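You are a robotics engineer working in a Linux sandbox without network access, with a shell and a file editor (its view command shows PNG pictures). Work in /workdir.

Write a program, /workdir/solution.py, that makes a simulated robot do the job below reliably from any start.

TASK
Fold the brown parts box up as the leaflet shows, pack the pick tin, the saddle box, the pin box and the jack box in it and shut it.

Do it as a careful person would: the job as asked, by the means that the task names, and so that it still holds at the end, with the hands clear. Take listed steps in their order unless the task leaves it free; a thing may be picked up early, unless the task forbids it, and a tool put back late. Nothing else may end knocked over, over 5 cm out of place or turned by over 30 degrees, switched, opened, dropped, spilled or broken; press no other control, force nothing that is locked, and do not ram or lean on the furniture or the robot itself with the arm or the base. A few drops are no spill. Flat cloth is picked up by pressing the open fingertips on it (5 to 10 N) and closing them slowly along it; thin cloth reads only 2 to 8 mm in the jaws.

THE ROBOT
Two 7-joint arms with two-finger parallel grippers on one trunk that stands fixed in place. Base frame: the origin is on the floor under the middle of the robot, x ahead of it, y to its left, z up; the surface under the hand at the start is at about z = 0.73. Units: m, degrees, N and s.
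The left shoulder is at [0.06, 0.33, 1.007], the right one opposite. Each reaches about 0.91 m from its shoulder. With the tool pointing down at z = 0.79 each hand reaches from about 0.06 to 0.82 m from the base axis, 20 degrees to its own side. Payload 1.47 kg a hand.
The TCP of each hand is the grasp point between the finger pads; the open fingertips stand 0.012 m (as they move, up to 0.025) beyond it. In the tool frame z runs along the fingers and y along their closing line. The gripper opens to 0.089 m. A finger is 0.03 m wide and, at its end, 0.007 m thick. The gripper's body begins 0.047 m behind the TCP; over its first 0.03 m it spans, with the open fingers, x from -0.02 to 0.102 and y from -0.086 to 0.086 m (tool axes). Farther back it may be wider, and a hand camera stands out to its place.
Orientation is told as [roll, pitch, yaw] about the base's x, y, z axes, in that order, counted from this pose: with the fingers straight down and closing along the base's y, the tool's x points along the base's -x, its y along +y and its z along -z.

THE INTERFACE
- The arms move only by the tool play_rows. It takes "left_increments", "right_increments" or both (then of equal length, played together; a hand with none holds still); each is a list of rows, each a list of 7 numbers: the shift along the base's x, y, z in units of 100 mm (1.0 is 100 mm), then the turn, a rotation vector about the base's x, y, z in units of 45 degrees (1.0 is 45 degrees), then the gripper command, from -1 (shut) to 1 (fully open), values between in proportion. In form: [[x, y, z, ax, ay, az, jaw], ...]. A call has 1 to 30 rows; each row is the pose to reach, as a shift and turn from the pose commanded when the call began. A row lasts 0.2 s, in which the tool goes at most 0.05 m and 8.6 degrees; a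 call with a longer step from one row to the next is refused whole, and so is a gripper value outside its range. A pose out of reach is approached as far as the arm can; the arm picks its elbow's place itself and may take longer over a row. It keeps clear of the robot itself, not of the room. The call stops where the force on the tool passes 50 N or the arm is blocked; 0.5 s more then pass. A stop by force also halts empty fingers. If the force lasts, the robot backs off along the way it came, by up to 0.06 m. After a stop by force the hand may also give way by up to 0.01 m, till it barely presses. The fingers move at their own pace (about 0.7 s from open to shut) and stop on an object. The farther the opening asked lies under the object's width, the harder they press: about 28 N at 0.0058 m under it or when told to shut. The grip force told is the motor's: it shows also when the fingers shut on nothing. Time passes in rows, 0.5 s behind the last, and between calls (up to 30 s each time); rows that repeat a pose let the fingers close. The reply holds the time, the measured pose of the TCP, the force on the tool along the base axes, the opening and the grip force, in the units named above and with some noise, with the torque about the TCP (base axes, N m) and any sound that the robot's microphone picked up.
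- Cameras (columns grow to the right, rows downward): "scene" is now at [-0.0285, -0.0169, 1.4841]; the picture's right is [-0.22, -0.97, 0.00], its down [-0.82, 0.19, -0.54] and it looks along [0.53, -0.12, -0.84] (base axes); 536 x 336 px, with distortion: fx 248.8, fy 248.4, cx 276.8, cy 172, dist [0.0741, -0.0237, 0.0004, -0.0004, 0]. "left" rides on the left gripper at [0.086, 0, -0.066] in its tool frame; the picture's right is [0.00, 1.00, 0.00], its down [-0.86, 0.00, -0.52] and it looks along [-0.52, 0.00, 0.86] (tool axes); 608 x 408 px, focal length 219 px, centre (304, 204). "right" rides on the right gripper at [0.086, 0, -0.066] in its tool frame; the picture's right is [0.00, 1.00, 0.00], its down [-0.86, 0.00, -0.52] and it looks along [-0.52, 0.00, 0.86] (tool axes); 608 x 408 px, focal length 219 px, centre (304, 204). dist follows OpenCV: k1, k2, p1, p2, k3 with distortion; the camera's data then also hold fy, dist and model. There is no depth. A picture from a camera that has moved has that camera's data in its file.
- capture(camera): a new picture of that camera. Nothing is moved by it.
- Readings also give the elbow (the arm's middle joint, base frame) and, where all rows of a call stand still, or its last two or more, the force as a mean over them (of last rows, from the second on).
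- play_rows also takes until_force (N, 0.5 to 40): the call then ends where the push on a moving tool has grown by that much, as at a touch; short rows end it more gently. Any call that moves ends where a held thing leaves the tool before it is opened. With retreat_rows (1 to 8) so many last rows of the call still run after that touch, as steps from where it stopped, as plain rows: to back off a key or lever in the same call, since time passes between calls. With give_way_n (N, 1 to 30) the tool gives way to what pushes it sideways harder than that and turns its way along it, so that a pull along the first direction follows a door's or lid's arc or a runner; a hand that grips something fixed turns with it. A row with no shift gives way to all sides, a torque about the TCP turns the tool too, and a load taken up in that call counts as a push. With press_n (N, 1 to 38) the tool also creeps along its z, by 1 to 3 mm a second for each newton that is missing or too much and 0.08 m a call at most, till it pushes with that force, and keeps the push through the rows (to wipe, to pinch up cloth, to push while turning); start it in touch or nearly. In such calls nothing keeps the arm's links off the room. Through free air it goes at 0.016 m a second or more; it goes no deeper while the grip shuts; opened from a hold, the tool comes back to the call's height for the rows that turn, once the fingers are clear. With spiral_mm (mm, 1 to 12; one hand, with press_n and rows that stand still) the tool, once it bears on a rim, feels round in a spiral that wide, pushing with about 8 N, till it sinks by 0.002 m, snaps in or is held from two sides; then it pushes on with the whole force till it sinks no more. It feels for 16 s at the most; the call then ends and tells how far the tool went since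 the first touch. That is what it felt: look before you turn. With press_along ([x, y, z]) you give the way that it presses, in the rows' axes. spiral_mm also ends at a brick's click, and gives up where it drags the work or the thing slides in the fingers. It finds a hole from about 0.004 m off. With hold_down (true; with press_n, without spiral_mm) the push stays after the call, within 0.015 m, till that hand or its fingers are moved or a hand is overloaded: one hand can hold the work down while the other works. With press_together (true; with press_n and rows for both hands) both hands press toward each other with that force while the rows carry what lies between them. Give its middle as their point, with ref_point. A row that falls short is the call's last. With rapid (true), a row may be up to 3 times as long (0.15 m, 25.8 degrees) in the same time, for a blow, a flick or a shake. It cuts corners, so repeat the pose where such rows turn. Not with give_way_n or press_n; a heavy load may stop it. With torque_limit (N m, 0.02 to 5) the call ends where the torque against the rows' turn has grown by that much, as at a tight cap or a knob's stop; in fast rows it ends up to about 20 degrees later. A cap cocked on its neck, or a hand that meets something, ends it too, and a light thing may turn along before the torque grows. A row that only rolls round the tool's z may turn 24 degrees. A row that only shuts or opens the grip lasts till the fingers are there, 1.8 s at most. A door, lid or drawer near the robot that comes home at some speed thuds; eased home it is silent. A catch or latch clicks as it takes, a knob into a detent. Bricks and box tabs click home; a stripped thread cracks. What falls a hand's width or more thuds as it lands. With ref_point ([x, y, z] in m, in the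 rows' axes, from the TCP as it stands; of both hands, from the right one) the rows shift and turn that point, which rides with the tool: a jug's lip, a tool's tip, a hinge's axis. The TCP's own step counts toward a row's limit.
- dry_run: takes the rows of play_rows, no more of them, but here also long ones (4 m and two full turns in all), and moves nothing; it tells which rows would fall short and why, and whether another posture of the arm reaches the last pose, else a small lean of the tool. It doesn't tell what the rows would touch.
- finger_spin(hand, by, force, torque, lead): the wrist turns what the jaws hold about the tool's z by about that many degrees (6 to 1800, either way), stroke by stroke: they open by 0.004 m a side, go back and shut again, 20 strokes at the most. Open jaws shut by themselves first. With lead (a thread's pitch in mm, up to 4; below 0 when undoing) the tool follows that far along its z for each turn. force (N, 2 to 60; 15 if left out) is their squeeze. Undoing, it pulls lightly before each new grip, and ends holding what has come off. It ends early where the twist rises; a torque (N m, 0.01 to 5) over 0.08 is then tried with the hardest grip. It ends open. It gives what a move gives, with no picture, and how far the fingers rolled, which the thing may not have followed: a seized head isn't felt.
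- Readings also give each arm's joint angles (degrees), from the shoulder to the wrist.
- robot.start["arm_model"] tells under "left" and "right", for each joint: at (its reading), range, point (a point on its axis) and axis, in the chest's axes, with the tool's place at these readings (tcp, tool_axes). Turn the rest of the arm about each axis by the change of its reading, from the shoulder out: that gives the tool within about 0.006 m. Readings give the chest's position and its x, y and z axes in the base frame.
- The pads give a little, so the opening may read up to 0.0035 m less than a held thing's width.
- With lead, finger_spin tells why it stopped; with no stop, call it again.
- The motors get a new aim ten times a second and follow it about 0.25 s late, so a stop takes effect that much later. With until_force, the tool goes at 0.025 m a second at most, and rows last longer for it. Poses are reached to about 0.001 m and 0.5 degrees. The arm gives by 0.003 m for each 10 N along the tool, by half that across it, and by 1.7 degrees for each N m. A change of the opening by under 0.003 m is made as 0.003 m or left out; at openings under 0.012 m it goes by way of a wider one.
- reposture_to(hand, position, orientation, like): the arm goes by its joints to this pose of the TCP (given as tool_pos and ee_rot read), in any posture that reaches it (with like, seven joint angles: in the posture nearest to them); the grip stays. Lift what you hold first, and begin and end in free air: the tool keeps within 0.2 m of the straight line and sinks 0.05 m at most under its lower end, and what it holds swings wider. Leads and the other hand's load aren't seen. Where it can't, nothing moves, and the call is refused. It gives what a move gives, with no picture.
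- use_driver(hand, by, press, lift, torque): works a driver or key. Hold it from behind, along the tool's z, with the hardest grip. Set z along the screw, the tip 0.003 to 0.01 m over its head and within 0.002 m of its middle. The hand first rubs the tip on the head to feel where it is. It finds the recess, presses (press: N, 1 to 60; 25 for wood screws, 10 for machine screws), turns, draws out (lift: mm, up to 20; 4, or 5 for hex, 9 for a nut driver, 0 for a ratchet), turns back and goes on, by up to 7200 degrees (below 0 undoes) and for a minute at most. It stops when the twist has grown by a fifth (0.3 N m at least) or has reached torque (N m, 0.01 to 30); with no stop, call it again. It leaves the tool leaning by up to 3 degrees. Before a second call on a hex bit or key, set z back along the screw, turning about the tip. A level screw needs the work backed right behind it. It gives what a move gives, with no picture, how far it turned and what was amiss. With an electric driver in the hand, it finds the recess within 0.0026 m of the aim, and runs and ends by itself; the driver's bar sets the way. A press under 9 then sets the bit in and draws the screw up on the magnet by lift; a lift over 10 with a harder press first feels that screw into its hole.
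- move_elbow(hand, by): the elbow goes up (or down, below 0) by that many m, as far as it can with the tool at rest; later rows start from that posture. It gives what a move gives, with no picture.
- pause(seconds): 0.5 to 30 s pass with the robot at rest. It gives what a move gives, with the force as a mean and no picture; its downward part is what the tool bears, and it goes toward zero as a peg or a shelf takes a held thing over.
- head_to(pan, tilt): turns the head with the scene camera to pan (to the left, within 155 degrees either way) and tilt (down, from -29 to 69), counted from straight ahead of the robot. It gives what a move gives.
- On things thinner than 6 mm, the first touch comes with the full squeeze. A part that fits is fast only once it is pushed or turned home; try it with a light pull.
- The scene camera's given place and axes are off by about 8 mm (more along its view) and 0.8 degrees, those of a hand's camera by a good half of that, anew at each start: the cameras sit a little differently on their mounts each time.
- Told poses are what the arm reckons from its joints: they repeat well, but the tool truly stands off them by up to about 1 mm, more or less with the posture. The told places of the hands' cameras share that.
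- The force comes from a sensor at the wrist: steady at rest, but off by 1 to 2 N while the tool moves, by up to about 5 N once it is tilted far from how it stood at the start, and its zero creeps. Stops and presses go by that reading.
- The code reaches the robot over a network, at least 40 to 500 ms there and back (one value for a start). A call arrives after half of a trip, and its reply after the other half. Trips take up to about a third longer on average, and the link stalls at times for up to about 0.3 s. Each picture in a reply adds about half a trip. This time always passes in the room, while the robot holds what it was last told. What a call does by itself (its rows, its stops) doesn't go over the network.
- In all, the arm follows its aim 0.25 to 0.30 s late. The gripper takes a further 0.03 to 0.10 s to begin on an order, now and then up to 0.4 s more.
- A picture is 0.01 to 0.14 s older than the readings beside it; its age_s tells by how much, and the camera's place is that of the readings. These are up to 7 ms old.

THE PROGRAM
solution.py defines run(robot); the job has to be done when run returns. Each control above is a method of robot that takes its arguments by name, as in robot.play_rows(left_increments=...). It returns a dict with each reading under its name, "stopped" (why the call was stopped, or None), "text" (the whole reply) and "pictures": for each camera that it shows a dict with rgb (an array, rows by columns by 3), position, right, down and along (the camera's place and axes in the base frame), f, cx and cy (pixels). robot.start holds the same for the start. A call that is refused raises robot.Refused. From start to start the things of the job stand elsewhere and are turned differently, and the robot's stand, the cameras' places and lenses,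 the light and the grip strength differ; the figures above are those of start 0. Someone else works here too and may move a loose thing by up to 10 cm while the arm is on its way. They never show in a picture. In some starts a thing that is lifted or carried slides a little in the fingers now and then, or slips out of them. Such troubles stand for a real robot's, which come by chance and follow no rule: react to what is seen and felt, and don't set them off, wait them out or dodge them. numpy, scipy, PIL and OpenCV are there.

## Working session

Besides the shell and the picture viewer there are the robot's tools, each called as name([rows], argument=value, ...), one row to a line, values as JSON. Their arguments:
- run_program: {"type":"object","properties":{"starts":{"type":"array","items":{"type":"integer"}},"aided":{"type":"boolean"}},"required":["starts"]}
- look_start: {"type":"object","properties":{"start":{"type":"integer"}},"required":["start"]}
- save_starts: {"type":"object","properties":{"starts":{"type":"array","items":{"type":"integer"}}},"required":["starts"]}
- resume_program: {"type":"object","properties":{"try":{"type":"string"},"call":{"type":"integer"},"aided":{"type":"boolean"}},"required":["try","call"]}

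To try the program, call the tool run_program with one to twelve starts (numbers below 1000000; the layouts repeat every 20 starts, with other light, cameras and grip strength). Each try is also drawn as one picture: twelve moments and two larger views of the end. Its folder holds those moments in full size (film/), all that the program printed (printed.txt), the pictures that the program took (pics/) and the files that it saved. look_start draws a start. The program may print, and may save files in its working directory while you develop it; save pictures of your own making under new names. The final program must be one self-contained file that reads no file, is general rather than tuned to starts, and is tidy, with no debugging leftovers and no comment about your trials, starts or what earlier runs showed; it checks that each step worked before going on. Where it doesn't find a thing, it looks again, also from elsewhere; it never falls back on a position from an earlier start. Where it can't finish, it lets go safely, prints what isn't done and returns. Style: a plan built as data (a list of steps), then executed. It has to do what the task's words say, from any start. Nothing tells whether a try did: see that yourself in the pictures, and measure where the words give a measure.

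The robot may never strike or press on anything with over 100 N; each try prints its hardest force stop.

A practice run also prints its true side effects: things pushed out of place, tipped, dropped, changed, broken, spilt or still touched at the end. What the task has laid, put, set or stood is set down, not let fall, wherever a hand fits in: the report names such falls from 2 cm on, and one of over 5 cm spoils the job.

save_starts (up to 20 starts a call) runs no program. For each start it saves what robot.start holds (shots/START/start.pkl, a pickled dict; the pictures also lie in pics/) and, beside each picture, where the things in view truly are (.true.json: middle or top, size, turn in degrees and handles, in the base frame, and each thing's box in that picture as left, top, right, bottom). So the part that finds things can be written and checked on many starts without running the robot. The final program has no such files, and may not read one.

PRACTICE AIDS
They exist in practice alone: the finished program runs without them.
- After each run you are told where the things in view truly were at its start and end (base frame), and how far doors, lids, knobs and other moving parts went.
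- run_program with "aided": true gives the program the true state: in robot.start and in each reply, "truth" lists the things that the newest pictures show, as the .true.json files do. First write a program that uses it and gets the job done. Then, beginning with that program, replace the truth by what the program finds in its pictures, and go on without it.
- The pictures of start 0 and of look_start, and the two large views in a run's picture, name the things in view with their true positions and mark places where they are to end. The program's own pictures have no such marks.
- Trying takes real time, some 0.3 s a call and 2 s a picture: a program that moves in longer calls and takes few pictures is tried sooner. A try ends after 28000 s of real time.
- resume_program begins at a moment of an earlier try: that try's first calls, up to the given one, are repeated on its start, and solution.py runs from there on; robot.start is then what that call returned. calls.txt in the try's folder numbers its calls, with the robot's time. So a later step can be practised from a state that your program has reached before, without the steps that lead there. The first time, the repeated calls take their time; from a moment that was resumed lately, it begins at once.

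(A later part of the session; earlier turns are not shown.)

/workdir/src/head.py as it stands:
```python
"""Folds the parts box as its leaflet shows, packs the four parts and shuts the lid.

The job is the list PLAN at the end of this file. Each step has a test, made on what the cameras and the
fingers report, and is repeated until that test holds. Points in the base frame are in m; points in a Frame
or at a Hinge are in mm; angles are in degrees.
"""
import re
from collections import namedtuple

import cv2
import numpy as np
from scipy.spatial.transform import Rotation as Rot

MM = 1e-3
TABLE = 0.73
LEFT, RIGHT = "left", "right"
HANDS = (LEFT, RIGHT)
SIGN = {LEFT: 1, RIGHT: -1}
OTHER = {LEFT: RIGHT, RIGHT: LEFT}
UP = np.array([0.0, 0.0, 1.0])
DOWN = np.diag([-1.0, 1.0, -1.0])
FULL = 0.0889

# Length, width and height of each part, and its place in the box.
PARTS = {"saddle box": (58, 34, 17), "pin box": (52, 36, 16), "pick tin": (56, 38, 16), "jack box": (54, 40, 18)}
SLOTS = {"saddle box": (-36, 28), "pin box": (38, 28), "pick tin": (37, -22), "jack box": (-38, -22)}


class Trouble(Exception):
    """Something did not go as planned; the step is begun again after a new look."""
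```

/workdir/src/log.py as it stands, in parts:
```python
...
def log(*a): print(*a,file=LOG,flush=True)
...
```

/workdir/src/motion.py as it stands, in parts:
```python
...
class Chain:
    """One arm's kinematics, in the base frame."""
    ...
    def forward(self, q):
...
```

run_program(starts=[2,4,9], aided=true)

```text
start 2: the program ran to its end; ended at 572 s after 306 calls; force stops 0; side effects: none; picture: runs/074_start2/film.png
truly, at the start (base frame, m): brown parts box middle [0.51, 0.143, 0.732], turned 163.0 degrees; pick tin middle [0.446, -0.224, 0.738], turned -94.0 degrees; brown parts box inside top [0.51, 0.142, 0.733], turned 163.0 degrees; saddle box middle [0.641, -0.04, 0.738], turned -161.0 degrees; pin box middle [0.634, -0.183, 0.738], turned 136.0 degrees; jack box middle [0.531, -0.339, 0.739], turned -15.0 degrees; brown parts box lid flap middle [0.432, -0.111, 0.731], turned to -0.0 degrees (shut 90.0, open 0.0); brown parts box right side middle [0.404, 0.176, 0.732], turned to -0.0 degrees (shut 90.0, open 0.0); brown parts box right back ear middle [0.377, 0.087, 0.732], turned to -0.0 degrees (shut 90.0, open 0.0); brown parts box left lid wing middle [0.552, -0.063, 0.731], turned to 0.0 degrees (shut 90.0, open 0.0); brown parts box back wall middle [0.483, 0.054, 0.732], turned to -0.1 degrees (shut 90.0, open 0.0); brown parts box lid middle [0.457, -0.031, 0.731], turned to 0.1 degrees (shut 90.0, open 0.0); brown parts box right front ear middle [0.432, 0.267, 0.732], turned to -0.0 degrees (shut 90.0, open 0.0); brown parts box front wall middle [0.538, 0.233, 0.732], turned to -0.0 degrees (shut 90.0, open 0.0); brown parts box wall top middle [0.546, 0.26, 0.732], turned to 0.0 degrees (shut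 90.0, open 0.0); brown parts box right lid wing middle [0.36, -0.004, 0.731], turned to 0.0 degrees (shut 90.0, open 0.0)
truly, at the end (base frame, m): brown parts box middle [0.437, 0.029, 0.731], turned -1.0 degrees; pick tin middle [0.451, -0.386, 0.738], turned -90.0 degrees; brown parts box inside top [0.437, 0.031, 0.733], turned -1.0 degrees; saddle box middle [0.37, -0.347, 0.738], turned -90.0 degrees; pin box middle [0.37, -0.434, 0.738], turned 180.0 degrees; jack box middle [0.531, -0.339, 0.739], turned -15.0 degrees; brown parts box inner wall middle [0.435, -0.104, 0.774], turned to 18.9 degrees (shut 90.0, open 0.0); brown parts box wall top middle [0.436, -0.088, 0.752], turned to 15.6 degrees (shut 90.0, open 0.0); brown parts box right front ear middle [0.499, -0.045, 0.761], turned to 75.3 degrees (shut 90.0, open 0.0); brown parts box lid flap middle [0.439, 0.295, 0.732], turned to -0.0 degrees (shut 90.0, open 0.0); brown parts box right lid wing middle [0.539, 0.214, 0.732], turned to 0.3 degrees (shut 90.0, open 0.0); brown parts box front wall middle [0.436, -0.063, 0.741], turned to 21.8 degrees (shut 90.0, open 0.0); brown parts box lid middle [0.438, 0.211, 0.732], turned to -0.0 degrees (shut 90.0, open 0.0); brown parts box left front ear middle [0.374, -0.043, 0.76], turned to 76.9 degrees (shut 90.0, open 0.0); brown parts box right side middle [0.528, 0.028, 0.756], turned to 79.6 degrees (shut 90.0, open 0.0); brown parts box right back ear middle [0.502, 0.101, 0.76], turned to 75.5 degrees (shut 90.0, open 0.0)
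truly, parts that move: brown parts box lid flap turns from 90 (shut) to 0 (open) degrees: -0 at the start, -0 to -0 on the way, -0 at the end; brown parts box right side turns from 90 (shut) to 0 (open) degrees: -0 at the start, -0 to 147.8 on the way, 79.6 at the end; brown parts box right back ear turns from 90 (shut) to 0 (open) degrees: -0 at the start, -27.5 to 135.6 on the way, 75.5 at the end; brown parts box left lid wing turns from 90 (shut) to 0 (open) degrees: 0 at the start, 0 to 0.3 on the way, 0.2 at the end; brown parts box back wall turns from 90 (shut) to 0 (open) degrees: -0.1 at the start, -0.1 to 0.2 on the way, 0 at the end; brown parts box lid turns from 90 (shut) to 0 (open) degrees: 0.1 at the start, -0.1 to 0.1 on the way, -0 at the end; brown parts box right front ear turns from 90 (shut) to 0 (open) degrees: -0 at the start, -27.1 to 135.2 on the way, 75.3 at the end; brown parts box front wall turns from 90 (shut) to 0 (open) degrees: -0 at the start, -0 to 44.7 on the way, 21.8 at the end
raise the first side: left hand out of reach, approached as far as the arm can
raise the first side: left hand out of reach, approached as far as the arm can
raise the first side: left hand out of reach, approached as far as the arm can
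Not done: crease the wall top; raise the front wall; roll the inner wall into its slots; press the tabs home; fold the back wall up; bring the flap to the left hand; fold the lid's flap; turn the wings to the hands; fold the left lid wing; fold the right lid wing; set the tray down; bring the tray to the parts; pack the saddle box; pack the pin box; pack the pick tin; pack the jack box; shut the lid
sim 572 calls 306

start 4: the program ran to its end; ended at 554 s after 299 calls; force stops 2, the hardest at 50 N; side effects: none; picture: runs/074_start4/film.png
truly, at the start (base frame, m): brown parts box middle [0.526, 0.233, 0.732], turned -46.0 degrees; pick tin middle [0.672, -0.031, 0.738], turned 162.0 degrees; brown parts box inside top [0.527, 0.234, 0.733], turned -46.0 degrees; saddle box middle [0.774, 0.04, 0.738], turned -88.0 degrees; pin box middle [0.665, 0.05, 0.738], turned 87.0 degrees; jack box middle [0.754, -0.162, 0.739], turned 108.0 degrees; brown parts box left side middle [0.449, 0.313, 0.732], turned to -0.0 degrees (shut 90.0, open 0.0); brown parts box left front ear middle [0.38, 0.247, 0.732], turned to -0.0 degrees (shut 90.0, open 0.0); brown parts box left back ear middle [0.516, 0.378, 0.732], turned to -0.0 degrees (shut 90.0, open 0.0); brown parts box front wall middle [0.458, 0.168, 0.732], turned to -0.0 degrees (shut 90.0, open 0.0); brown parts box wall top middle [0.438, 0.149, 0.732], turned to 0.0 degrees (shut 90.0, open 0.0); brown parts box back wall middle [0.593, 0.298, 0.732], turned to -0.1 degrees (shut 90.0, open 0.0); brown parts box inner wall middle [0.419, 0.13, 0.732], turned to 0.0 degrees (shut 90.0, open 0.0); brown parts box right side middle [0.603, 0.153, 0.732], turned to -0.0 degrees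 (shut 90.0, open 0.0); brown parts box left lid wing middle [0.589, 0.434, 0.731], turned to 0.0 degrees (shut 90.0, open 0.0); brown parts box right front ear middle [0.535, 0.087, 0.732], turned to -0.0 degrees (shut 90.0, open 0.0)
truly, at the end (base frame, m): brown parts box middle [0.467, 0.03, 0.731], turned -1.0 degrees; pick tin middle [0.414, -0.434, 0.738], turned 180.0 degrees; brown parts box inside top [0.467, 0.031, 0.733], turned -1.0 degrees; saddle box middle [0.414, -0.347, 0.738], turned 0.0 degrees; pin box middle [0.505, -0.345, 0.738], turned 90.0 degrees; jack box middle [0.594, -0.346, 0.739], turned 180.0 degrees; brown parts box inner wall middle [0.466, -0.104, 0.774], turned to 23.5 degrees (shut 90.0, open 0.0); brown parts box wall top middle [0.466, -0.088, 0.752], turned to 10.4 degrees (shut 90.0, open 0.0); brown parts box right front ear middle [0.53, -0.044, 0.761], turned to 75.1 degrees (shut 90.0, open 0.0); brown parts box lid flap middle [0.47, 0.296, 0.732], turned to -0.0 degrees (shut 90.0, open 0.0); brown parts box right lid wing middle [0.569, 0.214, 0.732], turned to 0.2 degrees (shut 90.0, open 0.0); brown parts box front wall middle [0.466, -0.062, 0.741], turned to 22.2 degrees (shut 90.0, open 0.0); brown parts box lid middle [0.469, 0.212, 0.732], turned to -0.1 degrees (shut 90.0, open 0.0); brown parts box left front ear middle [0.404, -0.042, 0.76], turned to 77.8 degrees (shut 90.0, open 0.0); brown parts box right side middle [0.558, 0.029, 0.756], turned to 79.2 degrees (shut 90.0, open 0.0); brown parts box right back ear middle [0.533, 0.102, 0.761], turned to 75.3 degrees (shut 90.0, open 0.0)
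truly, parts that move: brown parts box left side turns from 90 (shut) to 0 (open) degrees: -0 at the start, -0 to 149.2 on the way, 81.4 at the end; brown parts box left front ear turns from 90 (shut) to 0 (open) degrees: -0 at the start, -30.8 to 139.6 on the way, 77.8 at the end; brown parts box left back ear turns from 90 (shut) to 0 (open) degrees: -0 at the start, -31.4 to 138.9 on the way, 77.3 at the end; brown parts box front wall turns from 90 (shut) to 0 (open) degrees: -0 at the start, -0 to 46.3 on the way, 22.2 at the end; brown parts box wall top turns from 90 (shut) to 0 (open) degrees: 0 at the start, 0 to 24.5 on the way, 10.4 at the end; brown parts box back wall turns from 90 (shut) to 0 (open) degrees: -0.1 at the start, -0.3 to 0.2 on the way, 0.1 at the end; brown parts box inner wall turns from 90 (shut) to 0 (open) degrees: 0 at the start, -1.6 to 48.8 on the way, 23.5 at the end; brown parts box right side turns from 90 (shut) to 0 (open) degrees: -0 at the start, -0 to 148.3 on the way, 79.2 at the end
raise the first side: stopped in row 12 (right hand): the force on the tool passed its limit at 50 N (the readings are from after the stop); the commanded pose is now the measured one
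raise the first side: stopped in row 12 (right hand): the force on the tool passed its limit at 50 N (the readings are from after the stop); the commanded pose is now the measured one
Not done: crease the wall top; raise the front wall; roll the inner wall into its slots; press the tabs home; fold the back wall up; bring the flap to the left hand; fold the lid's flap; turn the wings to the hands; fold the left lid wing; fold the right lid wing; set the tray down; bring the tray to the parts; pack the saddle box; pack the pin box; pack the pick tin; pack the jack box; shut the lid
sim 554 calls 299

start 9: the program ran to its end; ended at 1047 s after 520 calls; force stops 1, the hardest at 50 N; side effects: none; picture: runs/074_start9/film.png
truly, at the start (base frame, m): brown parts box middle [0.461, 0.208, 0.732], turned 53.0 degrees; pick tin middle [0.43, -0.11, 0.738], turned -93.0 degrees; brown parts box inside top [0.46, 0.209, 0.733], turned 53.0 degrees; saddle box middle [0.522, -0.253, 0.738], turned -178.0 degrees; pin box middle [0.74, 0.011, 0.738], turned 177.0 degrees; jack box middle [0.548, -0.08, 0.739], turned -140.0 degrees; brown parts box left side middle [0.394, 0.119, 0.732], turned to -0.0 degrees (shut 90.0, open 0.0); brown parts box back wall middle [0.386, 0.264, 0.732], turned to -0.1 degrees (shut 90.0, open 0.0); brown parts box front wall middle [0.536, 0.151, 0.732], turned to -0.0 degrees (shut 90.0, open 0.0); brown parts box left back ear middle [0.32, 0.175, 0.732], turned to -0.0 degrees (shut 90.0, open 0.0); brown parts box left front ear middle [0.47, 0.062, 0.732], turned to -0.0 degrees (shut 90.0, open 0.0); brown parts box wall top middle [0.558, 0.134, 0.732], turned to 0.0 degrees (shut 90.0, open 0.0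); brown parts box right side middle [0.528, 0.296, 0.732], turned to -0.0 degrees (shut 90.0, open 0.0); brown parts box inner wall middle [0.58, 0.118, 0.732], turned to 0.0 degrees (shut 90.0, open 0.0); brown parts box right back ear middle [0.453, 0.352, 0.732], turned to -0.0 degrees (shut 90.0, open 0.0); brown parts box lid middle [0.316, 0.317, 0.731], turned to 0.1 degrees (shut 90.0, open 0.0)
truly, at the end (base frame, m): thumb nut middle [0.608, -0.522, 0.896], turned -90.0 degrees; brown parts box wall top middle [0.449, -0.098, 0.781], turned to 76.2 degrees (shut 90.0, open 0.0); brown parts box front wall middle [0.449, -0.101, 0.756], turned to 89.6 degrees (shut 90.0, open 0.0); brown parts box inner wall middle [0.449, -0.094, 0.758], turned to 102.7 degrees (shut 90.0, open 0.0); brown parts box lid flap middle [0.449, -0.09, 0.758], turned to 86.3 degrees (shut 90.0, open 0.0); thumb nut middle [0.664, -0.522, 0.896], turned -90.0 degrees; folded teal t-shirt middle [0.633, 0.583, 0.761], turned -89.0 degrees; brown parts box lid middle [0.449, -0.025, 0.779], turned to 93.5 degrees (shut 90.0, open 0.0); brown parts box right lid wing middle [0.531, -0.028, 0.761], turned to 89.1 degrees (shut 90.0, open 0.0); brown parts box right side middle [0.536, -0.032, 0.756], turned to 89.4 degrees (shut 90.0, open 0.0); folded teal t-shirt middle [0.636, 0.587, 0.74], turned -91.0 degrees; slide stand middle [0.393, 0.6, 0.759], turned -90.0 degrees; brown parts box left side middle [0.362, -0.032, 0.756], turned to 89.4 degrees (shut 90.0, open 0.0); valve middle [0.636, -0.598, 0.833], turned -90.0 degrees; valve cage middle [0.636, -0.61, 0.855], turned -90.0 degrees; brown parts box back wall middle [0.449, 0.038, 0.756], turned to 87.5 degrees (shut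 90.0, open 0.0)
truly, parts that move: brown parts box left side turns from 90 (shut) to 0 (open) degrees: -0 at the start, -0 to 148.9 on the way, 89.4 at the end; brown parts box back wall turns from 90 (shut) to 0 (open) degrees: -0.1 at the start, -0.1 to 90.6 on the way, 87.5 at the end; brown parts box front wall turns from 90 (shut) to 0 (open) degrees: -0 at the start, -0 to 90.6 on the way, 89.6 at the end; brown parts box left back ear turns from 90 (shut) to 0 (open) degrees: -0 at the start, -30.2 to 137.7 on the way, 89.5 at the end; brown parts box left front ear turns from 90 (shut) to 0 (open) degrees: -0 at the start, -29.6 to 139.4 on the way, 89.6 at the end; brown parts box wall top turns from 90 (shut) to 0 (open) degrees: 0 at the start, 0 to 96.3 on the way, 76.2 at the end; brown parts box right side turns from 90 (shut) to 0 (open) degrees: -0 at the start, -0 to 148.2 on the way, 89.4 at the end; brown parts box inner wall turns from 90 (shut) to 0 (open) degrees: 0 at the start, -0.7 to 108.6 on the way, 102.7 at the end
set the jack box aside: the jack box is not in the fingers
raise the first side: stopped in row 14 (left hand): the force on the tool passed its limit at 50 N (the readings are from after the stop); the commanded pose is now the measured one
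The box is folded, packed and shut.
sim 1045 calls 520
```

```bash
cd /workdir && cat > lg.sh <<'E'
#!/bin/bash
# lg.sh RUN[_startN] [from-pattern] [lines]: compact log
case $1 in *_*) f=/workdir/runs/$1/log.txt;; *) f=$(ls -d /workdir/runs/$(printf %03d $1)_* | head -1)/log.txt;; esac
sed -n "/^== ${2:-}/,\$p" $f | grep -vE "look/|withdraw|straighten" | awk '/^#/{h=$0; sub(/^#[0-9]+ [0-9.]+ /,"",h); n=$1; next} /^     [lr] q=/{ if(h!="") {match($0,/f=\[[^]]*\] o=[0-9.-]*/); printf "%s %s %s %s\n", n, substr(h,1,70), $1, substr($0,RSTART,RLENGTH)}; h=""; next} {print}' | cut -c1-170 | head -${3:-80}
E
for s in 2 4; do ./lg.sh 074_start$s "lift the" 400 | grep -vE "hold|/go" | sed -n '1,/crease the wall top |/p' | cut -c1-110; done; ./lg.sh 074_start9 "lift the" 400 | grep -vE "hold|/go" | sed -n '1,/^== bring the flap/p' | cut -c1-110
```

```text
== lift the inner wall's end (after call 223)
#230 pry_inner_wall/pry    r f=[-2.4, -2.3, 7.1] o=50.8
#231 pry_inner_wall/pry    r f=[-2.0, -2.7, 5.4] o=50.8
#232 pry_inner_wall/pry ['press_n', 'press_along']   r f=[-0.4, -0.4, 0.9] o=49.9
     T WT=8 IW=-2 [447, 20, 731, -1.0, 0]
#233 pry_inner_wall    r f=[-0.5, -0.5, 0.5] o=49.9
LOOK lift the inner wall's end | (443,22,-1) WT=8
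#246 pry_inner_wall/pry    r f=[-1.6, -0.9, 5.2] o=50.5
#247 pry_inner_wall/pry    r f=[-0.9, -2.0, 3.3] o=50.5
#248 pry_inner_wall/pry ['press_n', 'press_along']   r f=[-0.4, -3.9, 0.4] o=50.8
     T FW=23 WT=28 IW=11 [445, 21, 731, -1.0, 0]
#249 pry_inner_wall    r f=[-0.3, -0.4, 0.8] o=49.9
     T FW=6 WT=11 IW=1 [445, 21, 731, -1.0, 0]
LOOK lift the inner wall's end | (441,23,-1) FW=6 WT=11
== bend the wall top (after call 255)
#262 bend_wall_top    r f=[-1.1, -2.1, 0.0] o=23.6
     T FW=23 WT=21 IW=7 [443, 22, 731, -1.0, 0]
#263 bend_wall_top/pinch    r f=[2.2, 3.3, 1.0] o=3.1
#264 bend_wall_top    r f=[-1.2, -3.3, 2.2] o=3.1
     T FW=16 WT=34 IW=40 [443, 22, 731, -1.0, 0]
#265 bend_wall_top    r f=[2.4, -0.5, 0.8] o=2.8
     T FW=12 WT=22 IW=26 [443, 22, 731, -1.0, 0]
#266 bend_wall_top/release    r f=[-0.2, -0.4, 0.1] o=40.0
     T FW=10 WT=16 IW=19 [443, 22, 731, -1.0, 0]
LOOK bend the wall top | (439,25,-1) FW=10 WT=16 IW=19
== crease the wall top (after call 273)
#280 crease_wall_top    r f=[-4.0, -18.0, 14.2] o=0.0
     T LS=82 RS=81 RFE=78 FW=44 WT=22 [441, 25, 731, -1.0, 0]
#281 crease_wall_top/pause ['seconds']   l f=[-1.4, 2.6, 28.5] o=0.0
#282 crease_wall_top    r f=[-0.2, -0.2, 0.3] o=0.0
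     T RFE=75 FW=22 WT=16 [441, 25, 731, -1.0, 0]
LOOK crease the wall top | (438,26,-1) FW=22
== lift the inner wall's end (after call 220)
#227 pry_inner_wall/pry    r f=[-2.5, -2.1, 5.7] o=50.4
#228 pry_inner_wall/pry    r f=[-0.6, -2.2, 2.1] o=50.4
#229 pry_inner_wall/pry ['press_n', 'press_along']   r f=[-0.3, -0.5, -0.7] o=49.9
     T WT=5 IW=-2 [479, 20, 731, 0.0, 0]
#230 pry_inner_wall    r f=[-0.1, -0.4, -0.6] o=49.9
LOOK lift the inner wall's end | (476,22,-0) WT=5
#243 pry_inner_wall/pry    r f=[-2.5, -2.1, 5.9] o=50.7
#244 pry_inner_wall/pry    r f=[-1.1, -3.2, 4.0] o=50.7
#245 pry_inner_wall/pry ['press_n', 'press_along']   r f=[0.5, -3.1, -0.8] o=50.7
     T FW=25 WT=21 IW=11 [477, 22, 731, 0.0, 0]
#246 pry_inner_wall    r f=[0.0, -0.4, -0.6] o=50.4
     T FW=7 WT=7 IW=1 [477, 22, 731, 0.0, 0]
LOOK lift the inner wall's end | (473,24,-1) FW=7
== bend the wall top (after call 253)
#260 bend_wall_top    r f=[1.0, -1.5, -1.9] o=23.7
     T FW=27 WT=16 IW=6 [475, 22, 731, -1.0, 0]
#261 bend_wall_top/pinch    r f=[2.1, 4.4, -0.7] o=3.1
     T FW=24 WT=17 IW=10 [475, 22, 731, -1.0, 0]
#262 bend_wall_top    r f=[-3.3, -3.6, 2.1] o=3.1
     T FW=17 WT=24 IW=49 [475, 22, 731, -1.0, 0]
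#263 bend_wall_top    r f=[0.4, -1.8, -0.2] o=2.9
     T FW=13 WT=15 IW=31 [475, 22, 731, -1.0, 0]
#264 bend_wall_top/release    r f=[-0.1, -0.5, -0.6] o=40.0
     T FW=10 WT=10 IW=24 [475, 22, 731, -1.0, 0]
LOOK bend the wall top | (471,25,-1) FW=10 WT=10 IW=23
== crease the wall top (after call 269)
#276 crease_wall_top    r f=[-3.7, -14.2, 10.3] o=0.0
     T LS=82 RS=80 LFE=79 RFE=78 FW=46 WT=15 [472, 26, 731, -1.0, 0]
#277 crease_wall_top/pause ['seconds']   l f=[-2.1, 2.3, 28.1] o=0.0
#278 crease_wall_top    r f=[-0.2, -0.5, -0.2] o=0.0
     T RFE=75 FW=23 WT=11 [473, 26, 731, -1.0, 0]
LOOK crease the wall top | (469,27,-1) RS=80 FW=22
== lift the inner wall's end (after call 221)
#228 pry_inner_wall/pry    r f=[-3.2, -1.3, 6.6] o=50.8
#229 pry_inner_wall/pry    r f=[0.1, -1.0, 2.0] o=50.8
#230 pry_inner_wall/pry ['press_n', 'press_along']   r f=[-0.4, -4.9, 2.0] o=51.2
     T FW=10 WT=33 IW=15 [449, 20, 731, 0.0, 0]
#231 pry_inner_wall    r f=[0.0, 0.5, -0.1] o=50.3
     T FW=-0 WT=11 IW=-1 [449, 20, 731, 0.0, 0]
LOOK lift the inner wall's end | (445,23,-0) WT=11
== bend the wall top (after call 238)
#245 bend_wall_top    r f=[0.4, -3.3, -0.2] o=25.7
     T FW=20 WT=26 IW=7 [447, 22, 731, 0.0, 0]
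#246 bend_wall_top/pinch    r f=[3.4, 3.3, -0.2] o=3.2
     T FW=23 WT=22 [447, 22, 731, 0.0, 0]
#247 bend_wall_top    r f=[0.6, -2.7, 3.2] o=3.2
     T FW=13 WT=48 IW=29 [446, 22, 731, 0.0, 0]
#248 bend_wall_top    r f=[0.4, -2.1, 1.2] o=3.2
     T FW=10 WT=32 IW=17 [446, 22, 731, 0.0, 0]
#249 bend_wall_top/release    r f=[0.0, 0.1, -0.5] o=39.9
     T WT=23 IW=13 [447, 22, 731, 0.0, 0]
LOOK bend the wall top | (443,24,-0) FW=9 WT=23 IW=13
== crease the wall top (after call 256)
#263 crease_wall_top    r f=[-1.8, -14.2, 5.6] o=0.0
     T FW=23 WT=88 IW=16 [445, 25, 731, 0.0, 0]
#264 crease_wall_top/pause ['seconds']   l f=[0.5, 3.0, 28.8] o=0.0
     T WT=92 [445, 26, 731, 0.0, 0]
#265 crease_wall_top    r f=[0.0, 0.2, 0.1] o=0.0
     T FW=10 WT=51 IW=13 [445, 26, 731, 0.0, 0]
LOOK crease the wall top | (442,27,-0) WT=51
== raise the front wall (after call 271)
#278 raise_front_wall    r f=[-0.3, -0.1, 0.4] o=35.5
#279 raise_front_wall/pinch    r f=[0.4, -2.8, 0.7] o=2.7
     T WT=53 [444, 26, 731, 0.0, 0]
#280 raise_front_wall    r f=[0.7, -3.9, -0.2] o=3.2
     T LS=81 RS=79 LFE=83 RFE=82 FW=61 WT=36 IW=5 [444, 26, 731, 0.0, 0]
#281 raise_front_wall    r f=[0.2, -2.7, 1.9] o=2.7
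     T LFE=79 RFE=76 FW=41 WT=47 IW=8 [444, 26, 731, 0.0, 0]
#282 raise_front_wall/release    r f=[-0.1, 0.1, 0.2] o=39.9
     T FW=30 IW=10 [444, 26, 731, 0.0, 0]
LOOK raise the front wall | (440,29,-0) LS=81 RS=79 FW=29 WT=47
== roll the inner wall into its slots (after call 287)
#294 roll_inner_wall    r f=[0.8, -0.5, -1.6] o=80.4
     T FW=43 [442, 27, 731, 0.0, 0]
#295 roll_inner_wall    r f=[-0.9, 0.9, 11.2] o=23.1
     T LS=90 RS=90 LFE=90 RFE=90 FW=89 WT=96 IW=63 [442, 28, 731, 0.0, 0]
#296 roll_inner_wall    r f=[-3.0, -7.1, 15.8] o=19.6
     T WT=85 IW=80 [442, 28, 731, 0.0, 0]
#297 roll_inner_wall    r f=[-2.5, -6.2, 9.6] o=20.7
     T LFE=92 RFE=92 FW=91 WT=79 IW=86 [442, 28, 731, 0.0, 0]
#298 roll_inner_wall    r f=[-1.9, -6.2, 15.1] o=13.6
     T LFE=90 RFE=90 WT=70 IW=105 [442, 28, 731, 0.0, 0]
#299 roll_inner_wall    r f=[-2.1, -8.7, 10.6] o=11.2
     T WT=72 IW=109 [442, 28, 731, 0.0, 0]
#300 roll_inner_wall    r f=[-1.0, -6.2, 9.8] o=9.5
#301 roll_inner_wall/release    r f=[0.0, -2.8, 0.3] o=39.9
     T WT=76 IW=103 [442, 28, 731, 0.0, 0]
LOOK roll the inner wall into its slots | (438,30,-0) LS=90 RS=90 LFE=90 FW=90 WT=76 IW=103 RFE=90
== press the tabs home (after call 307)
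#310 press_tabs_home    r f=[-3.1, -1.2, 11.1] o=0.0
     HEARD ['heard: click, click'] play_rows
     T WT=81 IW=98 [439, 30, 731, 0.0, 0]
LOOK press the tabs home | (439,31,-0) WT=81 IW=98
== fold the back wall up (after call 315)
#318 fold_back_wall/grab    l f=[0.3, -0.7, 0.6] o=36.0
#319 fold_back_wall/grab/pinch    l f=[0.2, -0.8, 0.7] o=9.2
#320 fold_back_wall    l f=[1.0, 0.1, 1.6] o=9.2
     T BW=10 LID=6 [439, 34, 756, -1.0, 16]
#321 fold_back_wall    l f=[2.4, 0.4, 4.6] o=9.5
     T BW=14 LID=19 [439, 39, 785, 0.0, 33]
#322 fold_back_wall    l f=[2.5, 1.8, 8.4] o=10.9
     T BW=18 LID=30 [439, 50, 807, 0.0, 47]
#323 fold_back_wall    l f=[1.0, -4.8, 25.0] o=16.3
     T RBE=79 BW=22 LID=38 [439, 66, 822, 0.0, 61]
#324 fold_back_wall    l f=[2.0, 0.0, 6.3] o=9.2
     T LBE=88 RBE=88 WT=76 IW=105 BW=75 LID=14 [438, 73, 808, -1.0, 84]
#325 fold_back_wall    l f=[2.2, -0.8, 8.1] o=9.2
     T BW=90 [438, 90, 801, -1.0, 90]
#326 fold_back_wall    l f=[3.1, -4.0, 16.3] o=9.2
#327 fold_back_wall/pause ['seconds']   l f=[3.1, -3.8, 16.4] o=9.2
#328 fold_back_wall    l f=[1.9, 0.3, 3.0] o=9.5
     T LBE=86 RBE=86 BW=49 [438, 58, 784, -1.0, 49]
#329 fold_back_wall/drag    l f=[2.0, 0.0, 3.1] o=9.2
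#330 fold_back_wall/release    l f=[2.3, 0.1, 2.5] o=40.5
     T BW=44 [450, -40, 779, 0.0, 44]
LOOK fold the back wall up | (451,-60,0) LBE=85 RBE=85 WT=76 IW=103 BW=44 LID=13 TR=44
== bring the flap to the left hand (after call 336)
```

```bash
cd /workdir
cat mock.py | head -50; python3 - <<'E'
import pickle,numpy as np
exec(open('src/head.py').read()+open('src/motion.py').read())
s=pickle.load(open('shots/1/start.pkl','rb'))
np.set_printoptions(precision=3,suppress=True)
for h,q in (('left',[0,40,48,91,-27,57,-37]),('right',[30,1,-16,117,23,59,2])):
    c=Chain(s['arm_model'][h],np.array(s['chest position']),np.array(s['chest axes']))
    t,a,p,sp=c.forward(np.radians(q)); print(h,t); print(np.c_[p,sp])
E
```

```text
import sys,pickle,json,glob,types,numpy as np
S=types.ModuleType('S'); exec(''.join(open(f'/workdir/src/{n}.py').read() for n in ('head','motion','vision','job')),S.__dict__)
from scipy.spatial.transform import Rotation as Rot
class Mock:
    class Refused(Exception): pass
    def __init__(s,n): s.start=pickle.load(open(f'shots/{n}/start.pkl','rb')); s.r=dict(s.start); s.rows=0; s.worst={}
    def set(s,h,tcp,axes):
        s.r[h+'_tool_pos']=list(tcp); s.r[h+'_ee_rot']=list(Rot.from_matrix(axes@S.DOWN).as_euler('xyz',degrees=True))
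    def play_rows(s,**k):
        s.r=dict(s.r)
        for h in S.HANDS:
            rows=k.get(h+'_increments')
            if rows is None: continue
            assert 1<=len(rows)<=30; s.rows+=len(rows); a=np.array([[0]*7]+rows); R=Rot.from_rotvec(a[:,3:6]*45,degrees=True)
            assert np.linalg.norm(np.diff(a[:,:3],axis=0),axis=1).max()<=.5 and np.degrees((R[1:]*R[:-1].inv()).magnitude()).max()<=8.6
            ax=Rot.from_euler('xyz',s.r[h+'_ee_rot'],degrees=True).as_matrix()@S.DOWN
            s.set(h,s.r[h+'_tool_pos']+a[-1,:3]/10,R[-1].as_matrix()@ax); s.r[h+'_opening']=(a[-1,6]+1)/2*S.FULL
            q=s.job.arms.chain[h].posture(s.job.arms.measured.__func__(types.SimpleNamespace(last=s.r),h))
            if q is None or q[3]<45 or abs(q[6])>150 or abs(q[5])<6 or q[3]>172: s.worst[h]=None if q is None else q.round().astype(int).tolist()
        return s.r
    def pause(s,**k): return s.r
    def head_to(s,**k): return s.r
    def reposture_to(s,hand,position,orientation,like): s.r=dict(s.r); s.r[hand+'_tool_pos']=position; s.r[hand+'_ee_rot']=orientation; s.r[hand+'_joint angles']=like; return s.r
    def capture(s,camera): return s.start
def go(n):
    T={}
    for f in glob.glob(f'shots/{n}/pics/*.true.json'):
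        t=json.load(open(f)); T.update({x['name']:x for x in (t['things'] if isinstance(t,dict) else t)})
    b=T['brown parts box']; parts={k:S.Part(*T[k]['centre'][:2],T[k]['yaw'],S.PARTS[k]) for k in S.PARTS}
    m=Mock(n); j=m.job=S.Job(m); E=S.Eyes
    E.find_box=lambda s,v,old,bent=(): old or S.Box(*b['centre'][:2],b['yaw'],{}); E.calibrate=lambda s,v,b:b; E.moved=lambda *a:False
    E.find_part=lambda s,v,name,box: parts[name]
    near=[.19,.29,.29,.2,.34,.27,.27,.32,.2,.3,.34,.25,.23,.28,.3,.24,.26,.26,.24,.25][n]; far=[.72,.78,.79,.73,.82,.76,.74,.82,.645,.81,.85,.82,.76,.8,.76,.77,.77,.81,.72,.78][n]
    class M:
        def __init__(s,*a): s.near,s.far=near,far
        def room(s,p): return min(far-p[0] if p[1]>-.2 else 1, np.hypot(max(0,near+.28-p[0]),max(0,p[1]+.46)))
    S.Mat=M
    S.Job.check_grip=lambda s:None; S.Job.pinch=lambda s,h,p,thickness=3: s.arms.move({h:p})
    for st in S.PLAN:
        if st.act is S.Job.bring and st.done(j,*st.args): continue
        if st.act is S.Job.set_aside:
            if st.done(j,*st.args): continue
            sp=j.free_spot(st.args[0]); g=j.choose_grip(st.args[0],parts[st.args[0]],False)
        if st.act is S.Job.raise_side: h='right' if j.arms.chain['right'].reaches(j.side_hinge('right')[1].pose(62,5,38,30)) else 'left'
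        st.act(j,*st.args); A=j.box.angles
        if st is S.PLAN[0]: print(n,'mat',round(j.mat.near,3),round(j.mat.far,3),end=' ')
        if st.act is S.Job.set_aside: parts[st.args[0]]=S.Part(*sp.origin[:2],-90-g[0],S.PARTS[st.args[0]]); print(g[1],sp.origin[:2].round(2),end=' ')
        if 'first side' in st.name: A[S.SIDES[j.side_hinge(h)[0]]]=45; print(h,end=' ')
        if 'second side' in st.name: A.update({k:88 for k in S.SIDES.values()})
        if 'roll' in st.name: A['front wall']=90
left [ 0.544 -0.059  0.88 ]
[[ 0.06   0.33   1.007  0.     0.    -1.   ]
 [ 0.06   0.33   1.007 -0.001  1.     0.   ]
 [ 0.248  0.33   1.231 -0.643 -0.    -0.766]
 [ 0.275  0.291  1.209  0.569  0.669 -0.478]
 [ 0.497  0.036  1.116 -0.502  0.743  0.443]
 [ 0.497  0.036  1.116  0.803  0.591 -0.081]
 [ 0.543 -0.038  1.028 -0.003  0.14   0.99 ]]
right [ 0.521 -0.146  0.976]
[[ 0.06  -0.33   1.007  0.     0.     1.   ]
 [ 0.06  -0.33   1.007 -0.5    0.866  0.   ]
 [ 0.065 -0.327  1.3    0.015  0.009  1.   ]
 [ 0.116 -0.315  1.299 -0.242  0.97  -0.005]
 [ 0.444 -0.233  1.207  0.857  0.212 -0.469]
 [ 0.444 -0.233  1.207 -0.046  0.939  0.341]
 [ 0.521 -0.197  1.117  0.002  0.341 -0.94 ]]
```

```bash
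cd /workdir && for s in 2 4 9; do echo "--- $s"; sed -n '/^== raise the first/,/^== raise the second/p' runs/074_start$s/log.txt | grep -A2 -E "stopped in|out of reach|^LOOK" | grep -vE "^--|held thing|look/" | cut -c1-200 | head -14; done
```

```text
--- 2
     l q=[16, 6, -4, 152, -88, -3, 173] p=[409.7, 173.6, 778.0] f=[-10.2, 2.8, -0.6] o=52.4 {'left hand out of reach, approached as far as the arm can': 'row 18 (row 18: joint 7 at its end (1 is at th
     T RS=18 [521, 144, 731, 163.0, 0]
#75 131.9 let_go   
LOOK raise the first side | (512,136,163) RS=3
#83 147.1 raise_side/hold/approach/go   
     r q=[42, 41, 1, 96, 23, 33, 114] p=[511.4, 128.9, 772.3] f=[-0.1, -0.5, 0.2] o=0.0 
     l q=[17, 6, -5, 152, -86, -2, 172] p=[408.3, 166.5, 776.3] f=[-12.8, 3.9, 1.1] o=52.4 {'left hand out of reach, approached as far as the arm can': 'row 18 (row 18: joint 7 at its end (1 is at the
     T RS=21 [520, 137, 731, 163.0, 0]
#92 165.0 let_go   
LOOK raise the first side | (512,129,163) 
#100 179.9 raise_side/hold/approach/go   
     r q=[43, 40, 0, 97, 26, 33, 112] p=[512.8, 121.5, 772.7] f=[-0.4, -0.5, 0.4] o=0.0 
     l q=[17, 6, -3, 152, -84, -2, 172] p=[412.5, 159.2, 780.8] f=[-9.4, 3.5, 1.4] o=52.1 {'left hand out of reach, approached as far as the arm can': 'row 18 (row 18: joint 7 at its end (1 is at the 
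     T RS=31 [519, 131, 731, 163.0, 0]
--- 4
#88 152.8 raise_side/lift/pry ['press_n', 'press_along'] stopped in row 12 (right hand): the force on the tool passed its limit at 50 N (the readings are from after the stop); the commanded pose is no
     l q=[1, 9, 2, 150, 24, 15, 24] p=[449.2, 313.3, 757.7] f=[-0.5, 0.1, -0.2] o=50.4 {'stops so far': '1, the hardest at 50 N'}
#89 154.6 let_go   
LOOK raise the first side | (531,234,-46) 
#97 167.3 raise_side/hold/approach/go   
     r q=[49, 57, -4, 67, 22, 45, 123] p=[531.3, 226.8, 773.6] f=[-0.2, -0.5, -0.3] o=0.0 {'stops so far': '1, the hardest at 50 N'}
#105 180.8 raise_side/lift/pry ['press_n', 'press_along'] stopped in row 12 (right hand): the force on the tool passed its limit at 50 N (the readings are from after the stop); the commanded pose is n
     l q=[-6, 9, 8, 150, 22, 15, 25] p=[453.5, 315.6, 757.6] f=[-0.6, 0.5, 1.2] o=49.7 {'stops so far': '2, the hardest at 50 N'}
#106 182.5 let_go   
LOOK raise the first side | (535,235,-45) 
#113 194.3 raise_side/hold/approach/go   
     r q=[50, 58, -4, 66, 23, 45, 123] p=[535.3, 227.2, 773.4] f=[-0.1, -0.7, -0.4] o=0.0 {'stops so far': '2, the hardest at 50 N'}
LOOK raise the first side | (472,16,-90) LS=49
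== raise the second side (after call 138)
--- 9
#98 186.2 raise_side/lift/pry ['press_n', 'press_along'] stopped in row 14 (left hand): the force on the tool passed its limit at 50 N (the readings are from after the stop); the commanded pose is now
     r q=[40, 30, 12, 120, -17, 19, 103] p=[394.4, 119.8, 762.2] f=[-0.2, 0.1, 0.0] o=49.6 {'stops so far': '1, the hardest at 50 N'}
#99 188.2 let_go   
LOOK raise the first side | (465,213,53) 
#106 201.3 raise_side/hold/approach/go   
     l q=[-7, 12, 17, 141, 32, 28, 71] p=[463.7, 220.3, 771.5] f=[0.9, 0.2, 0.8] o=0.0 {'stops so far': '1, the hardest at 50 N'}
LOOK raise the first side | (497,26,90) LS=49
== raise the second side (after call 131)
```

```bash
cd /workdir && sed -n '/^#79 /,/^#91 /p' runs/074_start4/log.txt | cut -c1-170; echo; sed -n '/^#89 /,/^#101 /p' runs/074_start9/log.txt | cut -c1-170
```

```text
(no output)
```

```bash
cd /workdir && grep -B19 -A4 "^#88 " runs/074_start4/log.txt | cut -c1-150; echo; grep -B19 -A4 "^#98 " runs/074_start9/log.txt | cut -c1-150
```

```text
     r q=[-7, 13, 23, 104, 16, 59, 8] p=[578.9, -128.8, 972.4] f=[-0.3, -0.1, -0.6] o=0.0 
#76 134.5 look/straighten ['hand', 'position', 'orientation', 'like']  
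     r q=[13, 13, 2, 103, 22, 61, 4] p=[580.6, -128.6, 972.9] f=[-0.1, -0.2, -0.4] o=0.0 
LOOK set the jack box aside | (526,233,-46) 
== raise the first side (after call 79)
#80 139.2 raise_side/hold/approach/go   
     r q=[49, 56, -3, 69, 21, 43, 124] p=[525.4, 225.5, 772.3] f=[-0.1, 0.0, -0.5] o=0.0 
#82 141.7 raise_side/hold   
     r q=[49, 58, -3, 68, 22, 42, 123] p=[527.9, 228.4, 760.5] f=[-2.9, -3.2, 15.4] o=0.0 
#83 142.8 raise_side/hold   
     r q=[49, 57, -2, 69, 22, 41, 123] p=[527.7, 228.2, 760.6] f=[0.2, 0.2, 13.5] o=0.0 
#84 144.2 raise_side/hold ['press_n', 'press_along', 'hold_down']  
     r q=[49, 57, -3, 69, 22, 41, 123] p=[527.8, 228.3, 760.4] f=[-7.0, -7.8, 28.4] o=0.0 
#85 147.3 raise_side/lift/pry/go   
     l q=[1, 4, 0, 152, 20, 19, 26] p=[440.6, 320.3, 776.6] f=[-0.4, -0.1, 0.0] o=50.4 
#86 148.8 raise_side/lift/pry   
     l q=[1, 8, 1, 152, 24, 15, 23] p=[441.0, 320.2, 757.0] f=[-3.0, -0.6, 6.6] o=50.7 
#87 149.8 raise_side/lift/pry   
     l q=[1, 8, 1, 152, 23, 15, 24] p=[442.0, 319.4, 757.2] f=[-2.3, 1.7, 4.1] o=50.7 
#88 152.8 raise_side/lift/pry ['press_n', 'press_along'] stopped in row 12 (right hand): the force on the tool passed its limit at 50 N (the readings 
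     l q=[1, 9, 2, 150, 24, 15, 24] p=[449.2, 313.3, 757.7] f=[-0.5, 0.1, -0.2] o=50.4 {'stops so far': '1, the hardest at 50 N'}
#89 154.6 let_go   
     l q=[1, -2, 0, 152, 17, 24, 30] p=[442.9, 319.4, 806.9] f=[-0.5, -0.1, -0.1] o=50.4 {'stops so far': '1, the hardest at 50 N'}
#90 156.4 let_go   

     r q=[-15, -2, 32, 121, 24, 58, 4] p=[499.1, -127.9, 972.9] f=[-0.3, 0.4, 0.1] o=0.0 
#86 165.2 look/straighten ['hand', 'position', 'orientation', 'like']  
     r q=[6, -2, 10, 121, 23, 57, 5] p=[499.2, -128.4, 972.8] f=[-0.2, 0.1, 0.1] o=0.0 
LOOK set the jack box aside | (461,208,53) 
== raise the first side (after call 89)
#90 170.9 raise_side/hold/approach/go   
     l q=[-13, 12, 24, 142, 30, 27, 73] p=[460.6, 215.3, 772.4] f=[1.0, 0.2, 0.6] o=0.0 
#92 173.8 raise_side/hold   
     l q=[-12, 15, 23, 141, 29, 25, 73] p=[461.8, 215.3, 760.4] f=[-10.3, 1.2, 32.7] o=0.0 
#93 175.1 raise_side/hold   
     l q=[-13, 14, 24, 142, 31, 23, 72] p=[461.3, 215.4, 760.4] f=[-0.2, -1.7, 29.0] o=0.0 
#94 176.7 raise_side/hold ['press_n', 'press_along', 'hold_down']  
     l q=[-13, 14, 24, 142, 31, 23, 72] p=[461.3, 215.4, 760.4] f=[0.5, -1.9, 28.4] o=0.0 
#95 179.8 raise_side/lift/pry/go   
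     r q=[38, 27, 15, 119, -15, 26, 101] p=[387.5, 110.8, 776.4] f=[-0.2, 0.2, 0.1] o=49.6 
#96 181.5 raise_side/lift/pry   
     r q=[39, 30, 14, 118, -16, 24, 102] p=[388.3, 110.5, 756.9] f=[-0.3, -1.2, 3.7] o=50.0 
#97 182.6 raise_side/lift/pry   
     r q=[39, 30, 14, 118, -16, 25, 102] p=[388.9, 112.1, 756.8] f=[-1.4, -2.4, 4.7] o=50.3 
#98 186.2 raise_side/lift/pry ['press_n', 'press_along'] stopped in row 14 (left hand): the force on the tool passed its limit at 50 N (the readings a
     r q=[40, 30, 12, 120, -17, 19, 103] p=[394.4, 119.8, 762.2] f=[-0.2, 0.1, 0.0] o=49.6 {'stops so far': '1, the hardest at 50 N'}
#99 188.2 let_go   
     r q=[37, 21, 16, 123, -13, 24, 100] p=[387.1, 110.0, 810.8] f=[0.1, 0.4, -0.2] o=49.6 {'stops so far': '1, the hardest at 50 N'}
#100 190.1 let_go   
```

```bash
cd /workdir && grep -A6 "^#88 " runs/074_start4/log.txt | cut -c1-330;  grep -A6 "^#98 " runs/074_start9/log.txt | cut -c1-330; sed -n '/^== raise the first/,/^== crease the sides/p' runs/074_start2/log.txt | grep -B1 -A1 "reach" | cut -c1-420 | head -4; ./lg.sh 074_start4 "raise the first" 200 | sed -n '/^#113/,/^== crease/p' | cut -c1-110
```

```text
#88 152.8 raise_side/lift/pry ['press_n', 'press_along'] stopped in row 12 (right hand): the force on the tool passed its limit at 50 N (the readings are from after the stop); the commanded pose is now the measured one 
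     l q=[1, 9, 2, 150, 24, 15, 24] p=[449.2, 313.3, 757.7] f=[-0.5, 0.1, -0.2] o=50.4 {'stops so far': '1, the hardest at 50 N'}
#89 154.6 let_go   
     l q=[1, -2, 0, 152, 17, 24, 30] p=[442.9, 319.4, 806.9] f=[-0.5, -0.1, -0.1] o=50.4 {'stops so far': '1, the hardest at 50 N'}
#90 156.4 let_go   
     r q=[49, 50, -3, 74, 22, 43, 122] p=[529.4, 212.0, 807.5] f=[0.2, -0.1, -0.2] o=0.0 {'stops so far': '1, the hardest at 50 N'}
#91 157.7 look/withdraw   
#98 186.2 raise_side/lift/pry ['press_n', 'press_along'] stopped in row 14 (left hand): the force on the tool passed its limit at 50 N (the readings are from after the stop); the commanded pose is now the measured one 
     r q=[40, 30, 12, 120, -17, 19, 103] p=[394.4, 119.8, 762.2] f=[-0.2, 0.1, 0.0] o=49.6 {'stops so far': '1, the hardest at 50 N'}
#99 188.2 let_go   
     r q=[37, 21, 16, 123, -13, 24, 100] p=[387.1, 110.0, 810.8] f=[0.1, 0.4, -0.2] o=49.6 {'stops so far': '1, the hardest at 50 N'}
#100 190.1 let_go   
     l q=[-14, 5, 22, 143, 30, 32, 72] p=[461.2, 232.9, 807.7] f=[0.9, -0.3, 0.4] o=0.0 {'stops so far': '1, the hardest at 50 N'}
#101 191.5 look/withdraw   
#74 129.9 raise_side/lift/pry ['press_n', 'press_along']  
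     l q=[16, 6, -4, 152, -88, -3, 173] p=[409.7, 173.6, 778.0] f=[-10.2, 2.8, -0.6] o=52.4 {'left hand out of reach, approached as far as the arm can': 'row 18 (row 18: joint 7 at its end (1 is at the shoulder); short by 0.001 m and 1.0 degrees)'}
     T RS=18 [521, 144, 731, 163.0, 0]
--
#113 raise_side/hold/approach/go    r f=[-0.1, -0.7, -0.4] o=0.0
#115 raise_side/hold    r f=[-3.3, -3.8, 14.8] o=0.0
#116 raise_side/hold    r f=[1.0, 1.1, 12.0] o=0.0
#117 raise_side/hold ['press_n', 'press_along', 'hold_down']   r f=[-6.6, -7.4, 28.2] o=0.0
#118 raise_side/lift/pry/go    l f=[-0.7, 0.3, 0.0] o=50.4
#119 raise_side/lift/pry    l f=[-1.9, -0.2, 5.8] o=50.7
#120 raise_side/lift/pry    l f=[-1.2, 1.0, 2.5] o=50.7
#121 raise_side/lift/pry ['press_n', 'press_along']   l f=[-9.6, 8.0, 8.6] o=52.5
     T LS=49 [541, 235, 731, -45.0, 0]
#122 raise_side/lift    l f=[-0.2, -0.2, 0.3] o=40.3
     T LS=21 [541, 235, 731, -45.0, 0]
#123 raise_side/lift    l f=[-0.3, -0.4, 0.5] o=29.6
#124 raise_side/lift    l f=[-1.3, -0.1, -1.5] o=27.3
     T LS=33 [541, 235, 731, -45.0, 0]
#125 raise_side/lift    l f=[-2.4, 2.2, -0.9] o=24.7
     T LS=59 [541, 235, 731, -45.0, 0]
#126 raise_side    l f=[-4.1, 2.5, 0.8] o=24.7
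     T LS=68 [541, 235, 731, -45.0, 0]
#127 raise_side/pinch    l f=[-2.3, 2.4, 0.2] o=3.1
#130 raise_side    l f=[-0.2, 0.0, 1.5] o=2.9
     T LS=88 [542, 232, 731, -45.0, 0]
#131 raise_side/drag    l f=[-0.3, 0.0, 0.3] o=2.9
#132 raise_side    l f=[-0.1, -0.2, -0.4] o=2.9
     T LS=51 [472, 15, 732, -90.0, 0]
#133 raise_side/release    l f=[-0.1, -0.4, -0.4] o=40.0
     T LS=49 [472, 16, 732, -90.0, 0]
LOOK raise the first side | (472,16,-90) LS=49
== raise the second side (after call 138)
#139 raise_side/hold/approach/go    l f=[-0.3, -0.3, -0.1] o=0.0
#141 raise_side/hold    l f=[-9.0, 4.9, 27.3] o=0.0
#142 raise_side/hold    l f=[1.3, -2.2, 20.9] o=0.0
#143 raise_side/hold ['press_n', 'press_along', 'hold_down']   l f=[-1.5, -0.7, 28.4] o=0.0
#144 raise_side/lift/pry/go    r f=[-0.3, -0.5, 0.1] o=49.7
#145 raise_side/lift/pry    r f=[-2.3, -1.8, 5.9] o=49.9
#146 raise_side/lift/pry    r f=[-1.0, -2.4, 3.4] o=49.9
#147 raise_side/lift/pry ['press_n', 'press_along']   r f=[-3.5, -10.3, 6.9] o=50.7
     T RS=53 [473, 17, 731, -90.0, 0]
#148 raise_side/lift    r f=[0.0, -0.1, -0.7] o=40.3
     T RS=23 [473, 17, 731, -90.0, 0]
#149 raise_side/lift    r f=[-1.1, -0.6, 1.9] o=29.9
#150 raise_side/lift    r f=[-0.5, -0.7, -1.9] o=27.3
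     T RS=34 [473, 17, 731, -90.0, 0]
#151 raise_side/lift    r f=[-0.2, -4.2, -0.5] o=25.2
     T RS=60 [474, 17, 731, -90.0, 0]
#152 raise_side    r f=[0.1, -6.9, 0.2] o=25.5
     T RS=68 [474, 17, 731, -90.0, 0]
#153 raise_side/pinch    r f=[0.5, -6.0, 1.2] o=3.1
#156 raise_side    r f=[-0.1, -1.3, 3.4] o=2.9
     T RS=88 [472, 22, 731, -90.0, 0]
#157 raise_side    r f=[-1.0, 0.0, 2.2] o=2.9
     T RS=51 [471, 21, 731, -90.0, 0]
#158 raise_side/release    r f=[0.0, 0.0, -0.6] o=40.0
     T RS=43 [470, 21, 732, -90.0, 0]
LOOK raise the second side | (470,21,-90) RS=43
== crease the sides (after call 163)
```

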